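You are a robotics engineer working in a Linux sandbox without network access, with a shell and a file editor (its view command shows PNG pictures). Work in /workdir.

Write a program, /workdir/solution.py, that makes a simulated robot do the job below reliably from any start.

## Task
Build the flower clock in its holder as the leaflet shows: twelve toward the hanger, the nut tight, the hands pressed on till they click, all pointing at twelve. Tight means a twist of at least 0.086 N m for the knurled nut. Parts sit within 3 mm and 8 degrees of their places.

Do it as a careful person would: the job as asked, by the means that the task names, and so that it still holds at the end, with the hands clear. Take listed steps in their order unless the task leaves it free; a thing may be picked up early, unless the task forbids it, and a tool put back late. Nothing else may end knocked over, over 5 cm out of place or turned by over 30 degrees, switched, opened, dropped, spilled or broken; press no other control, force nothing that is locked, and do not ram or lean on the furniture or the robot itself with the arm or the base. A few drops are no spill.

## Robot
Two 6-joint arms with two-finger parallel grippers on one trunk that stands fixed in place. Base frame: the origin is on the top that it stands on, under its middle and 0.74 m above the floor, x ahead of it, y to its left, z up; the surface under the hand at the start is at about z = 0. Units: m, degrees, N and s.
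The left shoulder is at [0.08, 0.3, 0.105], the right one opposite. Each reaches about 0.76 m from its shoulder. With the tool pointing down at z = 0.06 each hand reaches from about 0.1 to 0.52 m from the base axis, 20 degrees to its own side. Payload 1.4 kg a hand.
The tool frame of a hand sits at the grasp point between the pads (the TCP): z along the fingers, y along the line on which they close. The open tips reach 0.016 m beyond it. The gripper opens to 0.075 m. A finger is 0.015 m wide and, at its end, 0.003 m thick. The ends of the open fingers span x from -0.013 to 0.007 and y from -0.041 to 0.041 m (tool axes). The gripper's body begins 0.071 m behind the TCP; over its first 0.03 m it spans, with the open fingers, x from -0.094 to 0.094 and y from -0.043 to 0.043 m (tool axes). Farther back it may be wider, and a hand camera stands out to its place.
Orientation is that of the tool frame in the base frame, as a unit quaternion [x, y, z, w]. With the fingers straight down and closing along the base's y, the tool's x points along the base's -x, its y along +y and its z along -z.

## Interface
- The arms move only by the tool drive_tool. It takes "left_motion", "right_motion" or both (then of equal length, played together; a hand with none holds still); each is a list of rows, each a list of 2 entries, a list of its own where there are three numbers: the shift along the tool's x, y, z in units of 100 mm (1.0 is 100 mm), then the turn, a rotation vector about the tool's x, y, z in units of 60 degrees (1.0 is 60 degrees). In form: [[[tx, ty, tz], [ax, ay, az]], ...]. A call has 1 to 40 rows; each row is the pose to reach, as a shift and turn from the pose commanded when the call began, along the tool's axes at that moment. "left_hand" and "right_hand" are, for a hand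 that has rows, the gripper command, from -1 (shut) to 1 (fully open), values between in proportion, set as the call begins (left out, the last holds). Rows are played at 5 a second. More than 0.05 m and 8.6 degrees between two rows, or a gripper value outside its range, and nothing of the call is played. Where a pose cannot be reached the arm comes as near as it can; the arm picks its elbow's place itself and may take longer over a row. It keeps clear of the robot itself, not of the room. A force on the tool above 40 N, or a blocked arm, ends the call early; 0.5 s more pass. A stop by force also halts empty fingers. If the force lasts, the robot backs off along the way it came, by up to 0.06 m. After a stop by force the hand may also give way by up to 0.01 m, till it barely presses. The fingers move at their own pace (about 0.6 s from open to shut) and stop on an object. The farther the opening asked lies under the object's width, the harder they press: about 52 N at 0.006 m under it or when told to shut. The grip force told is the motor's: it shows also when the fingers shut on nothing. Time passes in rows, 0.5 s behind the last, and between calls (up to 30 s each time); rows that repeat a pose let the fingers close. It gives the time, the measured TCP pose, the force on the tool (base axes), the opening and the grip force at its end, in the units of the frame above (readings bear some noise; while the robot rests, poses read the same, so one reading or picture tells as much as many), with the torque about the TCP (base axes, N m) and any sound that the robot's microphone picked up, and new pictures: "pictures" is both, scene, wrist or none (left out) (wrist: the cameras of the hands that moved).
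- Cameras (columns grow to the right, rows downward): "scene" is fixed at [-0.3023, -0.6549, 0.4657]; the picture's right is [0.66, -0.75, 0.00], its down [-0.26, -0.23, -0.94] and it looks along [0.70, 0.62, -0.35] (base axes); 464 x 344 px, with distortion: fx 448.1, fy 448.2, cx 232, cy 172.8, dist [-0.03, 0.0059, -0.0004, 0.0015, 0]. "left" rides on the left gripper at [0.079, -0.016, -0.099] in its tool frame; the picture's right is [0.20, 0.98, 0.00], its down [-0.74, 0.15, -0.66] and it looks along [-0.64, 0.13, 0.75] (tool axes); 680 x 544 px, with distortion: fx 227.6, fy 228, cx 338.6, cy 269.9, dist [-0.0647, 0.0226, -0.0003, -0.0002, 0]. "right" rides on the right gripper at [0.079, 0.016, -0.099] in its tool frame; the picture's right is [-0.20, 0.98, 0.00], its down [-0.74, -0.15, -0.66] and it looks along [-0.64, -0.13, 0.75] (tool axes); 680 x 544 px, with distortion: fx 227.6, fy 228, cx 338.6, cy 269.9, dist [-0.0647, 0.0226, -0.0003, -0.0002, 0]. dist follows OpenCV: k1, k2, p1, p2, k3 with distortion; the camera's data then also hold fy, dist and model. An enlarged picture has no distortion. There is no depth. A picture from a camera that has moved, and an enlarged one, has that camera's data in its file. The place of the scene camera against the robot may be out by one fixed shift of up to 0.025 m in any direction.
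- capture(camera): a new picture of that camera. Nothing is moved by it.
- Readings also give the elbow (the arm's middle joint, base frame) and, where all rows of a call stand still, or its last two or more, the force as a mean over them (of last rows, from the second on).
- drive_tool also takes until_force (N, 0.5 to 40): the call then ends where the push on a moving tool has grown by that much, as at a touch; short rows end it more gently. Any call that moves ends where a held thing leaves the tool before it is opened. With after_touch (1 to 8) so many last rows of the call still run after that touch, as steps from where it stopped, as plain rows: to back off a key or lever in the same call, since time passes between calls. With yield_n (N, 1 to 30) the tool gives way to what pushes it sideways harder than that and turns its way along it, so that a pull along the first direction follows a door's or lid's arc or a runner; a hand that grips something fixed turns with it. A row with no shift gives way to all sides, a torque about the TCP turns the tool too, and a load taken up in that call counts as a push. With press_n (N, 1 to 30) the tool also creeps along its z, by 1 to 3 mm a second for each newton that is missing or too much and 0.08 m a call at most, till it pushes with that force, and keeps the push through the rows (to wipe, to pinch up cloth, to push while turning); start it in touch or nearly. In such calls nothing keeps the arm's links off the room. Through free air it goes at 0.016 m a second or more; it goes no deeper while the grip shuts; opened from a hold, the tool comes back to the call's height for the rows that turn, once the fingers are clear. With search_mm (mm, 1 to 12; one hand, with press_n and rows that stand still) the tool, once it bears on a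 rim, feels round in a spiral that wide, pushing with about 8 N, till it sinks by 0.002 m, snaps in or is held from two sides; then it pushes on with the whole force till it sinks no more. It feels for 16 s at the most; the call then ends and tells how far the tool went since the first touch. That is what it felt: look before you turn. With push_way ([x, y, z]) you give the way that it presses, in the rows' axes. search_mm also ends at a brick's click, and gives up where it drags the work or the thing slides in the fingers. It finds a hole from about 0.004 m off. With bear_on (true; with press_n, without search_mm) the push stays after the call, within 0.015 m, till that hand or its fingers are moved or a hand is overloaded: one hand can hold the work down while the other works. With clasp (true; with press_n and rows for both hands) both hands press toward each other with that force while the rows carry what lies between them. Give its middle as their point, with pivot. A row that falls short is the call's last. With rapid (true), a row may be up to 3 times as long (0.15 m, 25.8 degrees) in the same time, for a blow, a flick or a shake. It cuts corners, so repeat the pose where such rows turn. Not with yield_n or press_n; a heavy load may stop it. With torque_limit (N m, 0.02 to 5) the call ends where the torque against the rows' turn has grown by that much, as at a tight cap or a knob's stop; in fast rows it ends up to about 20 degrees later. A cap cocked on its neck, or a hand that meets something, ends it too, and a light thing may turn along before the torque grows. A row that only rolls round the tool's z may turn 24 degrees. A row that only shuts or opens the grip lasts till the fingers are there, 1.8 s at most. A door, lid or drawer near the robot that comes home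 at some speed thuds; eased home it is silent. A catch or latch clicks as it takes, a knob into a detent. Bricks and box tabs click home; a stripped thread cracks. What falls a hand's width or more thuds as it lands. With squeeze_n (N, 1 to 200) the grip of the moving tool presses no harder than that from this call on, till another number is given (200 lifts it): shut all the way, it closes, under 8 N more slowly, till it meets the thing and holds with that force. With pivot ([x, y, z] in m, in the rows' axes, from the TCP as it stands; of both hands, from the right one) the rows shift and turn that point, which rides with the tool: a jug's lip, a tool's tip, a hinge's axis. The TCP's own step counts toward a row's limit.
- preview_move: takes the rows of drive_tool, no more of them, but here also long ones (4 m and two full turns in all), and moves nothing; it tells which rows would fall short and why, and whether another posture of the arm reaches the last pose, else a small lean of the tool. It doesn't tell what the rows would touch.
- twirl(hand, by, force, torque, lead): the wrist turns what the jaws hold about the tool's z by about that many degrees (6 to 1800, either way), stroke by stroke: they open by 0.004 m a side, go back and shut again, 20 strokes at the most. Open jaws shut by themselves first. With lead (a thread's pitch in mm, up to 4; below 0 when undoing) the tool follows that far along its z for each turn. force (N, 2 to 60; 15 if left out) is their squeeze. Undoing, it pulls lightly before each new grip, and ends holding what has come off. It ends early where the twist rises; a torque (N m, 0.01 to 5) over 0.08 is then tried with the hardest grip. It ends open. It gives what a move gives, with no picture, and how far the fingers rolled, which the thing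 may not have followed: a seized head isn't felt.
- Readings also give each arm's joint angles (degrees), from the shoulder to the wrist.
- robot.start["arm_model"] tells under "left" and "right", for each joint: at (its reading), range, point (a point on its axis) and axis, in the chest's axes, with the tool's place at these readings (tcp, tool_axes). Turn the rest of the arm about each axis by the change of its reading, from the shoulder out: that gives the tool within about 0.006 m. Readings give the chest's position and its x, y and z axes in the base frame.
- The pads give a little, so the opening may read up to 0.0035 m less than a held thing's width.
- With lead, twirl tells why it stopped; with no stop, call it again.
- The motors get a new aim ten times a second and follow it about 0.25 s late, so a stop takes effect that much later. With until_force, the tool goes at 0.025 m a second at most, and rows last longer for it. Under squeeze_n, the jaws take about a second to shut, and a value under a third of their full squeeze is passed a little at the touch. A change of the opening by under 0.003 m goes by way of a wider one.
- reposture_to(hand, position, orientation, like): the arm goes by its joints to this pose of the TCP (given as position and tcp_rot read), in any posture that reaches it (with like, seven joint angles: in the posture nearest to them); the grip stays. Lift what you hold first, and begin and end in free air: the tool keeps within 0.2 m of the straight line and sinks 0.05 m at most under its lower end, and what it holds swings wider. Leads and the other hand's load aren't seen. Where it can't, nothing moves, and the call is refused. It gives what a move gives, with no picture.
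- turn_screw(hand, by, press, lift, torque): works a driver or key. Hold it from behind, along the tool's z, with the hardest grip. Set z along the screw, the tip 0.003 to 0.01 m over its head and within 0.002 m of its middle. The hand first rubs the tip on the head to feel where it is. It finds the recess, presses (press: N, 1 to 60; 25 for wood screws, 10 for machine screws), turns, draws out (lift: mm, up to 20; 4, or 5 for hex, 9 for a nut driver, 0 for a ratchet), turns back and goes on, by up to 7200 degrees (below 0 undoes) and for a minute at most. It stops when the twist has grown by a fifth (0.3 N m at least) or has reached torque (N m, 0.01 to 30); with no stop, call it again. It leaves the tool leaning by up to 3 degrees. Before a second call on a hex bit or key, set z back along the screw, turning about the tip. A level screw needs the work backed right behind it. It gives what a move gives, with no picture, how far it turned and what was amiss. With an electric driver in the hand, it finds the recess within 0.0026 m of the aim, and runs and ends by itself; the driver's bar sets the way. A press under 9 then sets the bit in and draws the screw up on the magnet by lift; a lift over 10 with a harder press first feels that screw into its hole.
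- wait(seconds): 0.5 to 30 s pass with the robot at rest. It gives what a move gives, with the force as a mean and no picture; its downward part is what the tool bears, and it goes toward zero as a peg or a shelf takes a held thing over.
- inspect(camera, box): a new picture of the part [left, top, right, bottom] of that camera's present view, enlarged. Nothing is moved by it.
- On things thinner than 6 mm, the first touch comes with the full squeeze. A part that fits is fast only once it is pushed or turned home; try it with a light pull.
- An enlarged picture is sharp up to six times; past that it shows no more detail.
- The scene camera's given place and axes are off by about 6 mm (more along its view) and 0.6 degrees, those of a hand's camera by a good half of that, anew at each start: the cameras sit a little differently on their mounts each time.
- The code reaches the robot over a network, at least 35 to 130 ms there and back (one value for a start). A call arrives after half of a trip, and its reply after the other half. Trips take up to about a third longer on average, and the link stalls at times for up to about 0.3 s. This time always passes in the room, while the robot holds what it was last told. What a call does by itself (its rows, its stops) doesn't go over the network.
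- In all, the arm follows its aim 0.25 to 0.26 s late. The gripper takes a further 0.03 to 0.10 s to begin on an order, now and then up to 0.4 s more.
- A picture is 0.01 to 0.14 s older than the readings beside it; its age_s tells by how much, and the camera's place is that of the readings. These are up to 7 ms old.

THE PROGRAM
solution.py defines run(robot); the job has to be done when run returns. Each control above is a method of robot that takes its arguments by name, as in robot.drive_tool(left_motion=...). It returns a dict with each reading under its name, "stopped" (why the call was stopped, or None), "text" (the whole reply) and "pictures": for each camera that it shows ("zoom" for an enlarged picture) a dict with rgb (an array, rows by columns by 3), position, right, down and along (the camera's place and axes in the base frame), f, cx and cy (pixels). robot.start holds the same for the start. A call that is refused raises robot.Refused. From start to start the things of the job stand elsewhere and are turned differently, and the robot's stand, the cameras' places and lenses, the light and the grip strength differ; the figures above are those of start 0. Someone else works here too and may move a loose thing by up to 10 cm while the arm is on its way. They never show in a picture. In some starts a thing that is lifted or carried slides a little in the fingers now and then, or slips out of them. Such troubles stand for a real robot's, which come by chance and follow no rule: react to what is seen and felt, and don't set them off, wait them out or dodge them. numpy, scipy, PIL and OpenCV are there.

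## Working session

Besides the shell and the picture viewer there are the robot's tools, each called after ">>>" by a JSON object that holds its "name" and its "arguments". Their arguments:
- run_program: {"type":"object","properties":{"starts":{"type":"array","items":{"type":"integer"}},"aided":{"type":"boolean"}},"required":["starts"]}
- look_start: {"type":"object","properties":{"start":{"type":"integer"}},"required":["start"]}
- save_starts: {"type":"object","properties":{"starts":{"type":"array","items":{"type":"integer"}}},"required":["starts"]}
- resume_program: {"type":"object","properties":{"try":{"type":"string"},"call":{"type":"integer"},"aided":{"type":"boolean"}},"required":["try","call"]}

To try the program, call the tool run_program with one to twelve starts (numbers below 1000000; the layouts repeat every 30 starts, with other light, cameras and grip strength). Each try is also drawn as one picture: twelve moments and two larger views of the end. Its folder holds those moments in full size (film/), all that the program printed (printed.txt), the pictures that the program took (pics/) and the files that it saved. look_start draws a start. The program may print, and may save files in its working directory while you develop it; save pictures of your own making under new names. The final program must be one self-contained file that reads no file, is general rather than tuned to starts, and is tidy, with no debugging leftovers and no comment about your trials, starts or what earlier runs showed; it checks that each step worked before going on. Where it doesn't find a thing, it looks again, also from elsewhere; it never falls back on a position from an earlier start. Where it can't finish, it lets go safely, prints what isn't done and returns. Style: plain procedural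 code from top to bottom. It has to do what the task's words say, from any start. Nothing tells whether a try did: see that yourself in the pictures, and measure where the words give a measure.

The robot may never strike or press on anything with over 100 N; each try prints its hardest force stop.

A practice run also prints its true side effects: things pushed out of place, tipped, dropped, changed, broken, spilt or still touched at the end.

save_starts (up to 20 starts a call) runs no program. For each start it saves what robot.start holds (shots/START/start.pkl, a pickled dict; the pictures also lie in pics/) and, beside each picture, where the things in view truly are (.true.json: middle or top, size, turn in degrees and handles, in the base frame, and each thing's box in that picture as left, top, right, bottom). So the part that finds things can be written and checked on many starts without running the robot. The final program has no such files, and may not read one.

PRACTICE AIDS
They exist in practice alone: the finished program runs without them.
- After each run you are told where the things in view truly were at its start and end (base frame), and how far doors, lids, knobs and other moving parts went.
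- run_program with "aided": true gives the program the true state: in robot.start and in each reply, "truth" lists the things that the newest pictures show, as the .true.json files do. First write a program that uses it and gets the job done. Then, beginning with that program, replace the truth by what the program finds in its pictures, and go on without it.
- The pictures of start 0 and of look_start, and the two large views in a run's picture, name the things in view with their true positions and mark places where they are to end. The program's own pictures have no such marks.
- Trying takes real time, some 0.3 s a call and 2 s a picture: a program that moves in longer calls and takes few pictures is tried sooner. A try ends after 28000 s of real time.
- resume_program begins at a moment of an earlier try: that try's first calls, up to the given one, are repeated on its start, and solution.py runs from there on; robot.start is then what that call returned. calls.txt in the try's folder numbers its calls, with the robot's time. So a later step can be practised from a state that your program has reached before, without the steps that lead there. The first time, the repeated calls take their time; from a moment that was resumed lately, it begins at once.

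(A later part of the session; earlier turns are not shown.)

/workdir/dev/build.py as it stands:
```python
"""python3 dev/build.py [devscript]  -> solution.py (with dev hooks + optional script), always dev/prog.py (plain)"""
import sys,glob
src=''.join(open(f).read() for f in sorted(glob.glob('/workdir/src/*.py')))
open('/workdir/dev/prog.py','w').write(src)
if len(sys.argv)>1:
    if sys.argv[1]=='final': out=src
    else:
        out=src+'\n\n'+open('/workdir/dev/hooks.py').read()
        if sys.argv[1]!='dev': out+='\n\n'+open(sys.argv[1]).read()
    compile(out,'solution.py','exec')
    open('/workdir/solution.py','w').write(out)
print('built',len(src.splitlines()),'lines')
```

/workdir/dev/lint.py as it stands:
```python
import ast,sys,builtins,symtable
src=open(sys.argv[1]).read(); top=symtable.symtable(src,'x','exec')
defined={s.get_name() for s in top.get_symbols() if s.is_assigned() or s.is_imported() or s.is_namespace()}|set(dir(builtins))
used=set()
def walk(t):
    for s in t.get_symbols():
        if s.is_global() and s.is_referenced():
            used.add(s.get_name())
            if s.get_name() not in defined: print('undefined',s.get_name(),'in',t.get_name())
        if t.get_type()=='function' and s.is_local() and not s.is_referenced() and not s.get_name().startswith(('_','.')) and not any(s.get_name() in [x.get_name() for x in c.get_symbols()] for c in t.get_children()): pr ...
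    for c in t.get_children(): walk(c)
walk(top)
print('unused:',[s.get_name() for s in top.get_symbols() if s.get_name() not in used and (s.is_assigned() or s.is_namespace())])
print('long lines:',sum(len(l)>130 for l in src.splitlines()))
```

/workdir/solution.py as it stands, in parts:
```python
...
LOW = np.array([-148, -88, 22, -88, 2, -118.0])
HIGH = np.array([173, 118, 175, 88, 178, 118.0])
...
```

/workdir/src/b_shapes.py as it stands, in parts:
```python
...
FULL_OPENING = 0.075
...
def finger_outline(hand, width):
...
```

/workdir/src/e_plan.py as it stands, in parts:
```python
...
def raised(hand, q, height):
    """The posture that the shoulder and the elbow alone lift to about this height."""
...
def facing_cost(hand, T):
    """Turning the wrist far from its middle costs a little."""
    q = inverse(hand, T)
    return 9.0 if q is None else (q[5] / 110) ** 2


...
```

```bash
cd /workdir && sed -n 520,700p src/f_tasks.py; cat src/z_run.py
```

```text
def choose_turner():
    """The hand, its lean, its middle heading and the half width of its strokes for turning about the shaft."""
    options = []
    for hand in SIDE:
        around = surroundings(hand, ["movement", *PARTS], True)
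        for lean in (0, 5, 10):
            turner = {"hand": hand, "lean": lean, "middle": 0}
            turner["middle"] = min(range(-180, 180, 5), key=lambda turn: facing_cost(hand, about_shaft(turner, turn, 0.075)))
            for half in (90, 60, 30):
                poses = [about_shaft(turner, turn, z) for turn in range(-half, half + 1, 30) for z in (SEAT[WASHER], 0.085)]
                room = comfort(hand, poses, DIAL_OPENING, around)
                if room > 0:
                    far = np.linalg.norm(thing_pose("movement")[:2, 3] - arm_base(hand)[:2])
                    options.append((half / 30 + min(room, 1.5) - far - lean / 25, dict(turner, half=half)))
    if not options:
        raise Unfinished("neither hand can turn about the shaft")
    return max(options, key=lambda o: o[0])[1]


def swing(turner, turn, height, pace=8.0, **options):
    """Turns the tool about the shaft, by pace degrees a row; gives why it stopped early, or None."""
    hand = turner["hand"]
    T = inv(thing_pose("movement")) @ tool_pose(hand)
    start = [wrap(yaw_of(T) + 180 - turner["middle"]), apply(T, FINGER_TIPS)[2] - 0.5 * MM]
    ways = np.linspace(start, [turn, height], int(abs(turn - start[0]) / (2 * pace - 2)) + 2)[1:]
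    return glide(hand, [needed_joints(hand, about_shaft(turner, *way)) for way in ways], 0.03, pace, **options)


def dial_turn(hand):
    """By how much the dial's twelve is off the hanger's line, as a hand over the shaft sees it."""
    doubt(DIAL, spread(0.1, 0, 0.2, 1))
    picture = wide_picture(hand)
    read_dial(picture)
    see_fixtures(picture)
    return yaw_of(on_shaft(DIAL))


def turn_dial(turner, goal, allowed_miss, pushes):
    """Turns the dial with the tips of the open fingers pressed on it; tells whether it had to be turned."""
    hand, top, turned = turner["hand"], SEAT[WASHER], False
    for push in pushes:
        by = np.clip(goal - dial_turn(hand), -2 * turner["half"], 2 * turner["half"])
        if abs(by) < allowed_miss:
            break
        set_opening(hand, DIAL_OPENING)
        swing(turner, -by / 2, top + 8 * MM)
        dial_turn(hand)
        sink(hand, FINGER_TIPS, on_axis(top - 2 * MM)[2], 1.5)
        swing(turner, by / 2, top, 2.0, press_n=push)
        lift(hand, 0.01)
        displace(DIAL, pose(R=rz(by * (abs(by) > 30))))
        turned = True
    if turned:
        set_opening(hand, NUT_OPENING)
    return turned


def nut_height(hand, expected):
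    """Looks how far down the nut is."""
    suppose(NUT, "movement", pose((0, 0, expected)), spread(0.05, 0.7, 0.1, 0.1))
    picture = close_picture(hand, on_axis(0.08), 0.09)
    see(picture, "movement")
    see(picture, NUT)
    return float(np.clip(on_shaft(NUT)[2, 3], SEAT[NUT], THREAD_START))


def nut_stroke(turner, half, squeeze, pace, limit):
    """One clockwise stroke on the nut; tells whether its twist reached the limit."""
    hand, height = turner["hand"], on_shaft(NUT)[2, 3]
    swing(turner, half, height + 3 * MM)
    height = nut_height(hand, height)
    trim(hand, FINGER_TIPS, on_axis(height + 2.5 * MM), 1.2 * MM, 1.5 * MM, 5)
    set_opening(hand, 0, squeeze)
    gripped, fall = holds(hand, NUT), PITCH * half / 180
    stopped = gripped and swing(turner, -half, height + 2.5 * MM - fall, pace, torque_limit=limit)
    ease(hand)
    set_opening(hand, NUT_OPENING)
    if gripped and not stopped:
        displace(NUT, pose((0, 0, max(-fall, SEAT[NUT] - on_shaft(NUT)[2, 3]))))
    return "torque" in str(stopped)


def tighten(turner):
    if not any(nut_stroke(turner, 30, 200, 3.0, TIGHT) for _ in range(5)):
        raise Unfinished("the nut won't get tight")


def screw_nut():
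    """Runs the nut down, sets the dial's twelve toward the hanger, and tightens the nut."""
    turner = choose_turner()
    hand, half = turner["hand"], turner["half"]
    park(OTHER[hand])
    travel(hand, over(hand, about_shaft(turner, 0, 0.082), 0.02), NUT_OPENING)
    dial_turn(hand)
    move(hand, about_shaft(turner, 0, 0.082))
    turn_dial(turner, DIAL_LEAD, 10, (2, 2, 4, 4))
    aligned = False
    for _ in range(22 * 90 // half):
        snug = nut_stroke(turner, half, 40, 8.0, SNUG)
        left = on_shaft(NUT)[2, 3] - SEAT[NUT]
        if snug and left < 3 * MM:
            break
        if left < 2.2 * MM and not aligned:
            turn_dial(turner, DIAL_LEAD, 2, (2, 4, 7))
            aligned = True
    else:
        raise Unfinished("the nut won't run down")
    tighten(turner)
    for _ in range(3):
        if abs(dial_turn(hand)) > 4 and turn_dial(turner, DIAL_LEAD / 2, 1.5, (7, 14)):
            tighten(turner)
    swing(turner, 0, 0.08)
    lift(hand, 0.025)
    if not study(hand, NUT) or on_shaft(NUT)[2, 3] > SEAT[NUT] + 3 * MM:
        raise Unfinished("the nut is not down on the washer")
    suppose(NUT, "movement", pose((0, 0, SEAT[NUT])), spread(0.1, 0.3, 0.2, 0.1))


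# ---------------------------------------------------------------- the job

def begin(robot):
    W.clear()
    W.update({"robot": robot, "read": robot.start, "clicked": None, "last place": {}, "taken": set()})
    start_filter([*FIXTURES, *PARTS])
    start_cameras()
    start_arms()


def done(name):
    return sits(name) and (W["clicked"] or name not in POINTER)


def put_on(name):
    """Puts a part on the clock, and tries again where that goes wrong."""
    W["clicked"] = None
    fit = fit_dial if name == DIAL else fit_hand if name in POINTER else fit_ring
    for _ in range(8):
        try:
            if name not in W["things"]:
                search(name)
            if not done(name):
                fit(name)
            if done(name):
                return
        except Mishap as mishap:
            print(f"Trying again: {mishap}.")
    raise Unfinished(f"the {name} won't sit as it should")


def put_away(hand):
    """Lays down what a hand still holds: the dial on its stand, other parts on the table."""
    name = held_by(hand)
    if name is None:
        return
    if off_axis(name) < 5 * MM and on_shaft(name)[2, 3] < SHAFT_TIP:
        lift(hand, SHAFT_TIP + 0.012 - on_shaft(name)[2, 3])
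    if name == DIAL:
        set_down(hand, name, thing_pose("dial board") @ peg_pose(name))
        return
    way = np.sign(in_hand(hand, name)[0, 2] + 1e-9)
    for grip in (inv(in_hand(hand, name)), top_grip(name, 0, -35 * way), top_grip(name, 0, 10)):
        spot = free_spot(hand, name, grip)
        if spot is not None:
            set_down(hand, name, spot @ grip @ in_hand(hand, name))
            return
    raise Unfinished(f"there is no place for the {name}")


def check_hands():
    """Looks once more, with the camera that is over the clock, whether all three hands point at twelve."""
    hand = min(SIDE, key=lambda side: np.linalg.norm(tool_pose(side)[:3, 3] - on_axis(SHAFT_TIP)))
    for name in POINTER:
        study(hand, name, False)
        if not at_twelve(name, 8):
            raise Unfinished(f"the {name} has turned away from twelve")


def run(robot):
    begin(robot)
    steps = [(f"putting on the {name}", put_on, name) for name in (HANGER, GASKET, SPACER, DIAL, WASHER, NUT)]
    steps += [("tightening the nut", screw_nut)]
    steps += [(f"pressing on the {name}", put_on, name) for name in POINTER]
    steps += [("all hands at twelve", check_hands)]
    try:
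        survey()
        while steps:
            _, step, *arguments = steps[0]
            step(*arguments)
            steps.pop(0)
    except (Unfinished, robot.Refused) as trouble:
        print(f"Stopped: {trouble}. Not done: {', '.join(step[0] for step in steps)}.")
    for hand in SIDE:
        try:
            put_away(hand)
            park(hand)
        except (Unfinished, Mishap, robot.Refused) as trouble:
            print(f"The {hand} hand is not clear: {trouble}.")
```

>>> {"name": "run_program", "arguments": {"starts": [322,323,326,328,304,305,306,307], "aided": true}}

```text
start 322: the program ran to its end; ended at 920 s after 683 calls; force stops 0; side effects: none; picture: runs/029_start322/film.png
truly, at the start (base frame, m): steel hanger middle [0.344, 0.269, 0.021], turned -89.0 degrees; rubber gasket middle [0.455, 0.271, 0.021], turned -89.0 degrees; dial spacer middle [0.433, -0.364, 0.012], turned -33.0 degrees; flowered dial middle [0.352, 0.144, 0.064], turned -89.0 degrees; brass washer middle [0.353, -0.256, 0.021], turned -97.0 degrees; knurled nut middle [0.294, -0.249, 0.024], turned -97.0 degrees; hour hand middle [0.315, -0.307, 0.023], turned -97.0 degrees; minute hand middle [0.315, -0.367, 0.023], turned -97.0 degrees; second hand middle [0.309, -0.427, 0.023], turned -97.0 degrees; hands board middle [0.343, -0.34, 0.012], turned -97.0 degrees; dial board middle [0.386, 0.195, 0.034], turned -89.0 degrees; clock movement middle [0.355, -0.06, 0.067], turned -90.0 degrees; clock holder middle [0.355, -0.06, 0.024], turned -90.0 degrees; clock leaflet middle [0.614, 0.013, 0.133], turned -89.0 degrees; cork block middle [0.615, 0.56, 0.018], turned -102.0 degrees
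truly, at the end (base frame, m): flowered dial middle [0.354, -0.061, 0.068], turned -89.0 degrees; brass washer middle [0.354, -0.06, 0.07], turned -53.0 degrees; knurled nut middle [0.354, -0.06, 0.074], turned -69.0 degrees; hour hand middle [0.368, -0.06, 0.082], turned -89.0 degrees; minute hand middle [0.375, -0.06, 0.088], turned -90.0 degrees; second hand middle [0.376, -0.06, 0.093], turned -89.0 degrees; hands board middle [0.343, -0.341, 0.012], turned -97.0 degrees; dial board middle [0.386, 0.195, 0.034], turned -89.0 degrees
spac@195 nut@348 tight@476 ALL SIT [1.0, 1.0, 0.0, 1.0]

start 323: the program ran to its end; ended at 879 s after 698 calls; force stops 0; side effects: none; picture: runs/029_start323/film.png
truly, at the start (base frame, m): steel hanger middle [0.278, 0.436, 0.021], turned -55.0 degrees; rubber gasket middle [0.369, 0.499, 0.021], turned -55.0 degrees; dial spacer middle [0.338, -0.048, 0.004], turned 88.0 degrees; flowered dial middle [0.355, 0.337, 0.064], turned -55.0 degrees; brass washer middle [0.36, -0.165, 0.021], turned -113.0 degrees; knurled nut middle [0.304, -0.142, 0.024], turned -113.0 degrees; hour hand middle [0.309, -0.204, 0.023], turned -113.0 degrees; minute hand middle [0.292, -0.262, 0.023], turned -113.0 degrees; second hand middle [0.27, -0.318, 0.023], turned -113.0 degrees; hands board middle [0.326, -0.244, 0.012], turned -113.0 degrees; dial board middle [0.355, 0.398, 0.034], turned -55.0 degrees; clock movement middle [0.355, 0.09, 0.067], turned -90.0 degrees; clock holder middle [0.355, 0.09, 0.024], turned -90.0 degrees; clock leaflet middle [0.625, 0.09, 0.133], turned -90.0 degrees; cd spindle middle [0.625, -0.53, 0.043], turned 90.0 degrees
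truly, at the end (base frame, m): flowered dial middle [0.354, 0.091, 0.068], turned -89.0 degrees; brass washer middle [0.354, 0.091, 0.07], turned -78.0 degrees; knurled nut middle [0.355, 0.091, 0.074], turned -120.0 degrees; hour hand middle [0.368, 0.091, 0.082], turned -89.0 degrees; minute hand middle [0.375, 0.091, 0.088], turned -90.0 degrees; second hand middle [0.377, 0.091, 0.093], turned -90.0 degrees; dial board middle [0.354, 0.398, 0.034], turned -55.0 degrees; hands board middle [0.327, -0.244, 0.012], turned -113.0 degrees; clock movement middle [0.355, 0.091, 0.067], turned -90.0 degrees
spac@201 nut@390 tight@520 ALL SIT [1.0, 1.0, 0.0, 0.0]

start 326: the simulator could not run this start; take another

start 328: the program ran to its end; ended at 993 s after 782 calls; force stops 0; side effects: none; picture: runs/029_start328/film.png
truly, at the start (base frame, m): steel hanger middle [0.28, 0.465, 0.021], turned -121.0 degrees; rubber gasket middle [0.376, 0.409, 0.021], turned -121.0 degrees; flowered dial middle [0.222, 0.355, 0.064], turned -121.0 degrees; brass washer middle [0.343, -0.074, 0.021], turned -97.0 degrees; knurled nut middle [0.283, -0.067, 0.024], turned -97.0 degrees; hour hand middle [0.305, -0.125, 0.023], turned -97.0 degrees; minute hand middle [0.304, -0.185, 0.023], turned -97.0 degrees; second hand middle [0.298, -0.245, 0.023], turned -97.0 degrees; dial board middle [0.277, 0.38, 0.034], turned -121.0 degrees; hands board middle [0.332, -0.159, 0.012], turned -97.0 degrees; clock movement middle [0.305, 0.09, 0.067], turned -90.0 degrees; clock holder middle [0.305, 0.09, 0.024], turned -90.0 degrees; clock leaflet middle [0.585, 0.077, 0.133], turned -90.0 degrees; cd spindle middle [0.575, -0.53, 0.043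], turned 90.0 degrees
truly, at the end (base frame, m): flowered dial middle [0.305, 0.091, 0.068], turned -88.0 degrees; brass washer middle [0.305, 0.091, 0.07], turned -61.0 degrees; knurled nut middle [0.305, 0.091, 0.074], turned -90.0 degrees; hour hand middle [0.318, 0.09, 0.082], turned -92.0 degrees; minute hand middle [0.325, 0.09, 0.088], turned -92.0 degrees; second hand middle [0.327, 0.091, 0.093], turned -89.0 degrees; dial board middle [0.277, 0.38, 0.034], turned -120.0 degrees; hands board middle [0.332, -0.159, 0.012], turned -97.0 degrees; cd spindle middle [0.575, -0.53, 0.043], turned 90.0 degrees; clock movement middle [0.305, 0.091, 0.067], turned -90.0 degrees; clock holder middle [0.305, 0.09, 0.024], turned -90.0 degrees
spac@205 nut@390 tight@526 ALL SIT [2.0, -2.0, -2.0, 1.0]

start 304: the program ran to its end; ended at 1126 s after 911 calls; force stops 0; side effects: none; picture: runs/029_start304/film.png
truly, at the start (base frame, m): steel hanger middle [0.328, 0.301, 0.021], turned -83.0 degrees; rubber gasket middle [0.438, 0.314, 0.021], turned -83.0 degrees; dial spacer middle [0.324, -0.146, 0.004], turned 64.0 degrees; flowered dial middle [0.349, 0.178, 0.064], turned -83.0 degrees; brass washer middle [0.324, -0.242, 0.021], turned -78.0 degrees; knurled nut middle [0.266, -0.255, 0.024], turned -78.0 degrees; hour hand middle [0.305, -0.303, 0.023], turned -78.0 degrees; minute hand middle [0.324, -0.36, 0.023], turned -78.0 degrees; second hand middle [0.338, -0.418, 0.023], turned -78.0 degrees; dial board middle [0.377, 0.231, 0.034], turned -83.0 degrees; hands board middle [0.342, -0.326, 0.012], turned -78.0 degrees; clock movement middle [0.355, -0.01, 0.067], turned -90.0 degrees; clock holder middle [0.355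, -0.01, 0.024], turned -90.0 degrees; clock leaflet middle [0.629, 0.072, 0.133], turned -90.0 degrees; cork block middle [0.615, 0.61, 0.018], turned -102.0 degrees; cd spindle middle [0.625, -0.63, 0.043], turned 90.0 degrees
truly, at the end (base frame, m): flowered dial middle [0.354, -0.009, 0.068], turned -90.0 degrees; brass washer middle [0.354, -0.01, 0.07], turned -47.0 degrees; knurled nut middle [0.355, -0.01, 0.074], turned -68.0 degrees; hour hand middle [0.368, -0.01, 0.082], turned -91.0 degrees; minute hand middle [0.375, -0.01, 0.088], turned -90.0 degrees; second hand middle [0.377, -0.01, 0.093], turned -90.0 degrees; hands board middle [0.342, -0.326, 0.012], turned -78.0 degrees; dial board middle [0.377, 0.232, 0.034], turned -83.0 degrees
spac@183 nut@349 tight@499 Trying again: the hour hand won't go onto the shaft in this grip.
ALL SIT [0.0, -1.0, 0.0, 0.0]

start 305: the program ran to its end; ended at 1062 s after 793 calls; force stops 0; side effects: none; picture: runs/029_start305/film.png
truly, at the start (base frame, m): steel hanger middle [0.351, 0.586, 0.021], turned -120.0 degrees; rubber gasket middle [0.447, 0.531, 0.021], turned -120.0 degrees; dial spacer middle [0.171, -0.044, 0.004], turned -156.0 degrees; flowered dial middle [0.294, 0.474, 0.064], turned -120.0 degrees; knurled nut middle [0.317, 0.015, 0.024], turned -85.0 degrees; hour hand middle [0.35, -0.037, 0.023], turned -85.0 degrees; minute hand middle [0.362, -0.096, 0.023], turned -85.0 degrees; second hand middle [0.368, -0.156, 0.023], turned -85.0 degrees; dial board middle [0.35, 0.5, 0.034], turned -120.0 degrees; hands board middle [0.384, -0.064, 0.012], turned -85.0 degrees; cd spindle middle [0.625, -0.43, 0.043], turned 90.0 degrees; clock movement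 middle [0.355, 0.19, 0.067], turned -90.0 degrees; clock holder middle [0.355, 0.19, 0.024], turned -90.0 degrees
truly, at the end (base frame, m): flowered dial middle [0.355, 0.19, 0.068], turned -89.0 degrees; brass washer middle [0.355, 0.19, 0.07], turned -5.0 degrees; knurled nut middle [0.355, 0.19, 0.074], turned -55.0 degrees; hour hand middle [0.368, 0.19, 0.082], turned -91.0 degrees; minute hand middle [0.375, 0.19, 0.088], turned -89.0 degrees; second hand middle [0.377, 0.19, 0.093], turned -90.0 degrees; dial board middle [0.349, 0.501, 0.034], turned -120.0 degrees; clock movement middle [0.355, 0.19, 0.067], turned -90.0 degrees; clock holder middle [0.355, 0.19, 0.024], turned -90.0 degrees
Trying again: the dial spacer is not where it was.
spac@236 nut@421 tight@552 ALL SIT [1.0, -1.0, 1.0, 0.0]

start 306: the program ran to its end; ended at 967 s after 760 calls; force stops 0; side effects: none; picture: runs/029_start306/film.png
truly, at the start (base frame, m): steel hanger middle [0.303, 0.427, 0.021], turned -102.0 degrees; rubber gasket middle [0.412, 0.405, 0.021], turned -102.0 degrees; dial spacer middle [0.375, -0.145, 0.012], turned 137.0 degrees; flowered dial middle [0.284, 0.303, 0.064], turned -102.0 degrees; knurled nut middle [0.22, -0.194, 0.024], turned -79.0 degrees; hour hand middle [0.258, -0.242, 0.023], turned -79.0 degrees; minute hand middle [0.277, -0.3, 0.023], turned -79.0 degrees; second hand middle [0.289, -0.358, 0.023], turned -79.0 degrees; dial board middle [0.328, 0.345, 0.034], turned -102.0 degrees; hands board middle [0.295, -0.266, 0.012], turned -79.0 degrees; clock movement middle [0.305, 0.04, 0.067], turned -90.0 degrees; clock holder middle [0.305, 0.04, 0.024], turned -90.0 degrees; clock leaflet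 middle [0.562, -0.046, 0.133], turned -85.0 degrees; cd spindle middle [0.575, -0.58, 0.043], turned 90.0 degrees; cork block middle [0.565, 0.66, 0.018], turned -102.0 degrees
truly, at the end (base frame, m): flowered dial middle [0.304, 0.04, 0.068], turned -88.0 degrees; brass washer middle [0.304, 0.04, 0.07], turned -63.0 degrees; knurled nut middle [0.305, 0.04, 0.074], turned -56.0 degrees; hour hand middle [0.318, 0.041, 0.082], turned -89.0 degrees; minute hand middle [0.325, 0.041, 0.088], turned -89.0 degrees; second hand middle [0.327, 0.041, 0.093], turned -89.0 degrees; dial board middle [0.328, 0.344, 0.034], turned -101.0 degrees; hands board middle [0.295, -0.266, 0.012], turned -79.0 degrees; cd spindle middle [0.575, -0.58, 0.043], turned 90.0 degrees; cork block middle [0.565, 0.66, 0.018], turned -102.0 degrees
spac@183 nut@408 tight@560 ALL SIT [2.0, 1.0, 1.0, 1.0]

start 307: the program ran to its end; ended at 928 s after 735 calls; force stops 0; side effects: none; picture: runs/029_start307/film.png
truly, at the start (base frame, m): steel hanger middle [0.289, 0.366, 0.021], turned -66.0 degrees; rubber gasket middle [0.391, 0.41, 0.021], turned -66.0 degrees; flowered dial middle [0.344, 0.254, 0.064], turned -66.0 degrees; brass washer middle [0.376, -0.256, 0.021], turned -122.0 degrees; knurled nut middle [0.325, -0.224, 0.024], turned -122.0 degrees; hour hand middle [0.32, -0.286, 0.023], turned -122.0 degrees; minute hand middle [0.294, -0.341, 0.023], turned -122.0 degrees; second hand middle [0.264, -0.393, 0.023], turned -122.0 degrees; dial board middle [0.357, 0.314, 0.034], turned -66.0 degrees; hands board middle [0.331, -0.328, 0.012], turned -122.0 degrees; clock holder middle [0.355, -0.01, 0.024], turned -90.0 degrees;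 clock leaflet middle [0.625, -0.01, 0.133], turned -90.0 degrees; cork block middle [0.615, 0.61, 0.018], turned -102.0 degrees; rail board middle [0.485, 0.305, -0.282], turned -90.0 degrees; cd spindle middle [0.625, -0.63, 0.043], turned 90.0 degrees; disc board middle [0.485, -0.325, -0.281], turned -90.0 degrees
truly, at the end (base frame, m): flowered dial middle [0.355, -0.01, 0.068], turned -91.0 degrees; brass washer middle [0.355, -0.011, 0.07], turned -90.0 degrees; knurled nut middle [0.355, -0.01, 0.074], turned -112.0 degrees; hour hand middle [0.369, -0.01, 0.082], turned -90.0 degrees; minute hand middle [0.376, -0.01, 0.088], turned -91.0 degrees; second hand middle [0.377, -0.01, 0.093], turned -91.0 degrees; hands board middle [0.331, -0.328, 0.012], turned -122.0 degrees; dial board middle [0.356, 0.314, 0.034], turned -66.0 degrees
spac@209 nut@400 tight@539 ALL SIT [-1.0, 0.0, -1.0, -1.0]
```

```bash
cd /workdir && mkdir -p bak/029 && cp src/*.py bak/029/ && python3 dev/build.py final && python3 dev/lint.py dev/prog.py | grep -v "unused local" ; grep -n "wide == -9\|def finger_outline\|finger_outline(" src/*.py; awk 'length>135 {print FILENAME": "FNR": "length}' src/*.py; wc -l solution.py
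```

```text
built 2556 lines
unused: ['solids_of', 'surface_points', 'run']
long lines: 1
src/b_shapes.py:217:def finger_outline(hand, width):
src/c_vision.py:333:    edges, C = finger_outline(hand, FULL_OPENING), W["mount_doubt"][hand]
src/e_plan.py:246:    if wide > 0.3 or wide == -9:
2556 solution.py
```

```bash
cd /workdir; for d in runs/029_*; do echo "$d $(stat -c %y $d | cut -c12-19) first:$(find $d -type f -printf '%TT\n' | sort | head -1 | cut -c1-8) last:$(find $d -type f -printf '%TT\n' | sort | tail -1 | cut -c1-8) n=$(find $d -type f | wc -l)"; done; ls runs/029_start326 2>&1 | head -5; tail -n 3 runs/029_start326/printed.txt runs/029_start326/calls.txt 2>&1 | cut -c1-200; grep -n "while " solution.py; sed -n 215,224p src/b_shapes.py; sed -n 240,252p src/e_plan.py; awk 'length>130 {print FILENAME": "FNR": "$0}' src/*.py; grep -n "truth\|open(\|imwrite\|print(" solution.py
```

```text
runs/029_start304 14:18:51 first:00:00:00 last:14:18:13 n=1024
runs/029_start305 14:18:29 first:00:00:00 last:14:17:25 n=881
runs/029_start306 14:18:00 first:00:00:00 last:14:15:45 n=833
runs/029_start307 14:17:00 first:00:00:00 last:14:13:17 n=751
runs/029_start322 14:17:02 first:00:00:00 last:14:14:28 n=755
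runs/029_start323 14:17:00 first:00:00:00 last:14:13:19 n=774
runs/029_start326 13:58:25 first:00:00:00 last:13:58:28 n=77
runs/029_start328 14:18:02 first:00:00:00 last:14:16:52 n=842
log.txt
p0000.pkl
p0004.pkl
p0008.pkl
p0012.pkl
==> runs/029_start326/printed.txt <==
tail: cannot open 'runs/029_start326/calls.txt' for reading: No such file or directory
1297:    """The three joints that place a point best: the shoulder and the wrist while the tool points down."""
1305:    """Brings a point of the tool to a goal with a few joints, while friction holds the others still.
1362:    """Leads a point of the tool round a widening spiral, while the shoulder keeps its push."""
1518:    while forward(hand, q)[2, 3] < height and q[2] > LOW[2] + 8:
2298:    """Puts the dial on the shaft while the other hand's camera watches."""
2545:        while steps:


def finger_outline(hand, width):
    edges = []
    for s in (1, -1):
        P = np.c_[FINGER[:, 0], s * (width / 2 + FINGER[:, 1]), FINGER[:, 2]]
        edges += [line(P[a], P[b], n, margin) for a, b, n, margin in
                  [(0, 1, 3, 0.3), (1, 2, 14, 0.1), (2, 3, 14, 0.1), (0, 4, 6, 0.2), (4, 5, 10, 0.1), (5, 6, 8, 0.1)]]
    return marked(np.vstack(edges))

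    return around[(np.linalg.norm(around[:, :2] - T[:2, 3], axis=1) > min(RADIUS[name], 9 * MM)) | (around[:, 3] > 0)]


def taking_comfort(hand, name, tool, around):
    """The comfort of the tool at a part, and the opening with which it goes there: a narrow one where things stand close."""
    wide = comfort(hand, [tool, lifted(tool, 0.03)], open_for(name), around)
    if wide > 0.3 or wide == -9:
        return wide, open_for(name)
    narrow = 2 * RADIUS[name] + 6 * MM
    return max((wide, open_for(name)), (min(comfort(hand, [tool, lifted(tool, 0.03)], narrow, around), 1) / 2, narrow))


def placing_comfort(hand, name, grip, yaw, around):
src/e_plan.py: 350:                 options.append((min(room, 1) + min(gain / 0.02, 1) - lean / 60 - 0.3 * facing_cost(hand, tool), hand, tool, shift))
2505:            print(f"Trying again: {mishap}.")
2550:        print(f"Stopped: {trouble}. Not done: {', '.join(step[0] for step in steps)}.")
2556:            print(f"The {hand} hand is not clear: {trouble}.")
```

```bash
cd /workdir && tail -n 6 runs/029_start326/log.txt | cut -c1-220; wc -l runs/029_start326/log.txt; sed -n 1512,1524p solution.py; sed -n 347,350p src/e_plan.py; grep -n -- "-9\b" src/e_plan.py; nproc
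```

```text
[17 t16]   pic 16 r x1.0 H+85 M+73 dB+87 hB+67 dial+73
[17 t16] find_near right dial spacer (1 calls) -> True  
[17 t16] find_loose dial spacer (1 calls) -> True  
[17 t16] choose_top_grip steel hanger (0 calls) ->  None 
[17 t16] choose_top_grip steel hanger (0 calls) ->  left lean30 yaw0 worth0.15 
[20 t23] travel right (3 calls) ->   
18 runs/029_start326/log.txt
    return max((wanted - gaps).max(), 0)


def raised(hand, q, height):
    """The posture that the shoulder and the elbow alone lift to about this height."""
    q = np.array(q, float)
    while forward(hand, q)[2, 3] < height and q[2] > LOW[2] + 8:
        near = np.linalg.norm((forward(hand, q)[:3, 3] - arm_base(hand))[:2]) < 0.3
        q += [0, -0.3, -1, 1, 0, 0] if near and q[3] < HIGH[3] - 4 else [0, -0.5, 0, 0, 0, 0]
    return q


def plain_ways(hand, start, goal):
            poses = [tool, pose(shift / 2) @ tool, pose(shift) @ tool, lifted(tool, 0.03)]
            room = comfort(hand, poses, 0, around) if gain > 3 * MM and (spot - spots[0]) @ shift >= 0 else 0
            if room > 0:
                options.append((min(room, 1) + min(gain / 0.02, 1) - lean / 60 - 0.3 * facing_cost(hand, tool), hand, tool, shift))
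96:            return -9.0
100:            return -9.0
246:    if wide > 0.3 or wide == -9:
298:                room = taking_comfort(hand, name, tool, around)[0] if slant < 0.35 else -9
367:        options.append(((choose_top_grip(name, T, 0) or [-9])[0], T))
378:            if best.get(yaw, [-9])[0] < 1 - tilt / 25:
381:                    best[yaw] = max(best.get(yaw, (-9, 0)), (min(room, 1.0) - tilt / 25, tilt))
2
```

```bash
cd /workdir && python3 - <<'E'
def sub(p,a,b):
    s=open(p).read(); assert a in s,(p,a); open(p,'w').write(s.replace(a,b))
import glob
p=[f for f in glob.glob('src/*.py') if 'def raised(' in open(f).read()][0]
sub(p,"        q += [0, -0.3, -1, 1, 0, 0] if near and q[3] < HIGH[3] - 4 else [0, -0.5, 0, 0, 0, 0]\n",
"        if near and q[3] < HIGH[3] - 4:\n            q += [0, -0.3, -1, 1, 0, 0]\n        elif q[1] > LOW[1]:\n            q[1] -= 0.5\n        else:\n            break\n")
sub('src/b_shapes.py','def finger_outline(hand, width)','def finger_outline(width)')
sub('src/c_vision.py','finger_outline(hand, FULL_OPENING)','finger_outline(FULL_OPENING)')
sub('src/e_plan.py',"                options.append((min(room, 1) + min(gain / 0.02, 1) - lean / 60 - 0.3 * facing_cost(hand, tool), hand, tool, shift))",
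"                worth = min(room, 1) + min(gain / 0.02, 1) - lean / 60 - 0.3 * facing_cost(hand, tool)\n                options.append((worth, hand, tool, shift))")
E
python3 dev/build.py final && python3 -m py_compile solution.py && grep -n "finger_outline" solution.py
```

```text
built 2562 lines
557:def finger_outline(width):
897:    edges, C = finger_outline(FULL_OPENING), W["mount_doubt"][hand]
```

>>> {"name": "run_program", "arguments": {"starts": [1012,1013]}}

```text
start 1012: the program ran to its end; ended at 966 s after 820 calls; force stops 0; side effects: none; picture: runs/030_start1012/film.png
truly, at the start (base frame, m): steel hanger middle [0.344, 0.269, 0.021], turned -89.0 degrees; rubber gasket middle [0.455, 0.271, 0.021], turned -89.0 degrees; dial spacer middle [0.433, -0.364, 0.012], turned -33.0 degrees; flowered dial middle [0.352, 0.144, 0.064], turned -89.0 degrees; brass washer middle [0.353, -0.256, 0.021], turned -97.0 degrees; knurled nut middle [0.294, -0.249, 0.024], turned -97.0 degrees; hour hand middle [0.315, -0.307, 0.023], turned -97.0 degrees; minute hand middle [0.315, -0.367, 0.023], turned -97.0 degrees; second hand middle [0.309, -0.427, 0.023], turned -97.0 degrees; hands board middle [0.343, -0.34, 0.012], turned -97.0 degrees; dial board middle [0.386, 0.195, 0.034], turned -89.0 degrees; clock movement middle [0.355, -0.06, 0.067], turned -90.0 degrees; clock holder middle [0.355, -0.06, 0.024], turned -90.0 degrees; clock leaflet middle [0.614, 0.013, 0.133], turned -89.0 degrees; cork block middle [0.615, 0.56, 0.018], turned -102.0 degrees
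truly, at the end (base frame, m): flowered dial middle [0.354, -0.06, 0.068], turned -89.0 degrees; brass washer middle [0.354, -0.06, 0.07], turned -56.0 degrees; knurled nut middle [0.354, -0.06, 0.074], turned -79.0 degrees; hour hand middle [0.368, -0.06, 0.082], turned -89.0 degrees; minute hand middle [0.375, -0.06, 0.088], turned -89.0 degrees; second hand middle [0.376, -0.06, 0.093], turned -90.0 degrees; hands board middle [0.343, -0.342, 0.012], turned -97.0 degrees; dial board middle [0.386, 0.195, 0.034], turned -89.0 degrees; clock movement middle [0.354, -0.06, 0.067], turned -90.0 degrees
Trying again: the steel hanger won't go onto the shaft in this grip.
Trying again: the steel hanger won't go onto the shaft in this grip.

start 1013: the program ran to its end; ended at 897 s after 681 calls; force stops 0; side effects: none; picture: runs/030_start1013/film.png
truly, at the start (base frame, m): steel hanger middle [0.278, 0.436, 0.021], turned -55.0 degrees; rubber gasket middle [0.369, 0.499, 0.021], turned -55.0 degrees; dial spacer middle [0.338, -0.048, 0.004], turned 88.0 degrees; flowered dial middle [0.355, 0.337, 0.064], turned -55.0 degrees; brass washer middle [0.36, -0.165, 0.021], turned -113.0 degrees; knurled nut middle [0.304, -0.142, 0.024], turned -113.0 degrees; hour hand middle [0.309, -0.204, 0.023], turned -113.0 degrees; minute hand middle [0.292, -0.262, 0.023], turned -113.0 degrees; second hand middle [0.27, -0.318, 0.023], turned -113.0 degrees; hands board middle [0.326, -0.244, 0.012], turned -113.0 degrees; dial board middle [0.355, 0.398, 0.034], turned -55.0 degrees; clock movement middle [0.355, 0.09, 0.067], turned -90.0 degrees; clock holder middle [0.355, 0.09, 0.024], turned -90.0 degrees; clock leaflet middle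 [0.625, 0.09, 0.133], turned -90.0 degrees; cd spindle middle [0.625, -0.53, 0.043], turned 90.0 degrees
truly, at the end (base frame, m): flowered dial middle [0.355, 0.09, 0.068], turned -89.0 degrees; brass washer middle [0.354, 0.09, 0.07], turned -89.0 degrees; knurled nut middle [0.355, 0.09, 0.074], turned -98.0 degrees; hour hand middle [0.368, 0.09, 0.082], turned -89.0 degrees; minute hand middle [0.375, 0.09, 0.088], turned -90.0 degrees; second hand middle [0.377, 0.09, 0.093], turned -90.0 degrees; dial board middle [0.355, 0.398, 0.034], turned -55.0 degrees; hands board middle [0.326, -0.243, 0.012], turned -113.0 degrees; clock movement middle [0.355, 0.09, 0.067], turned -90.0 degrees
```

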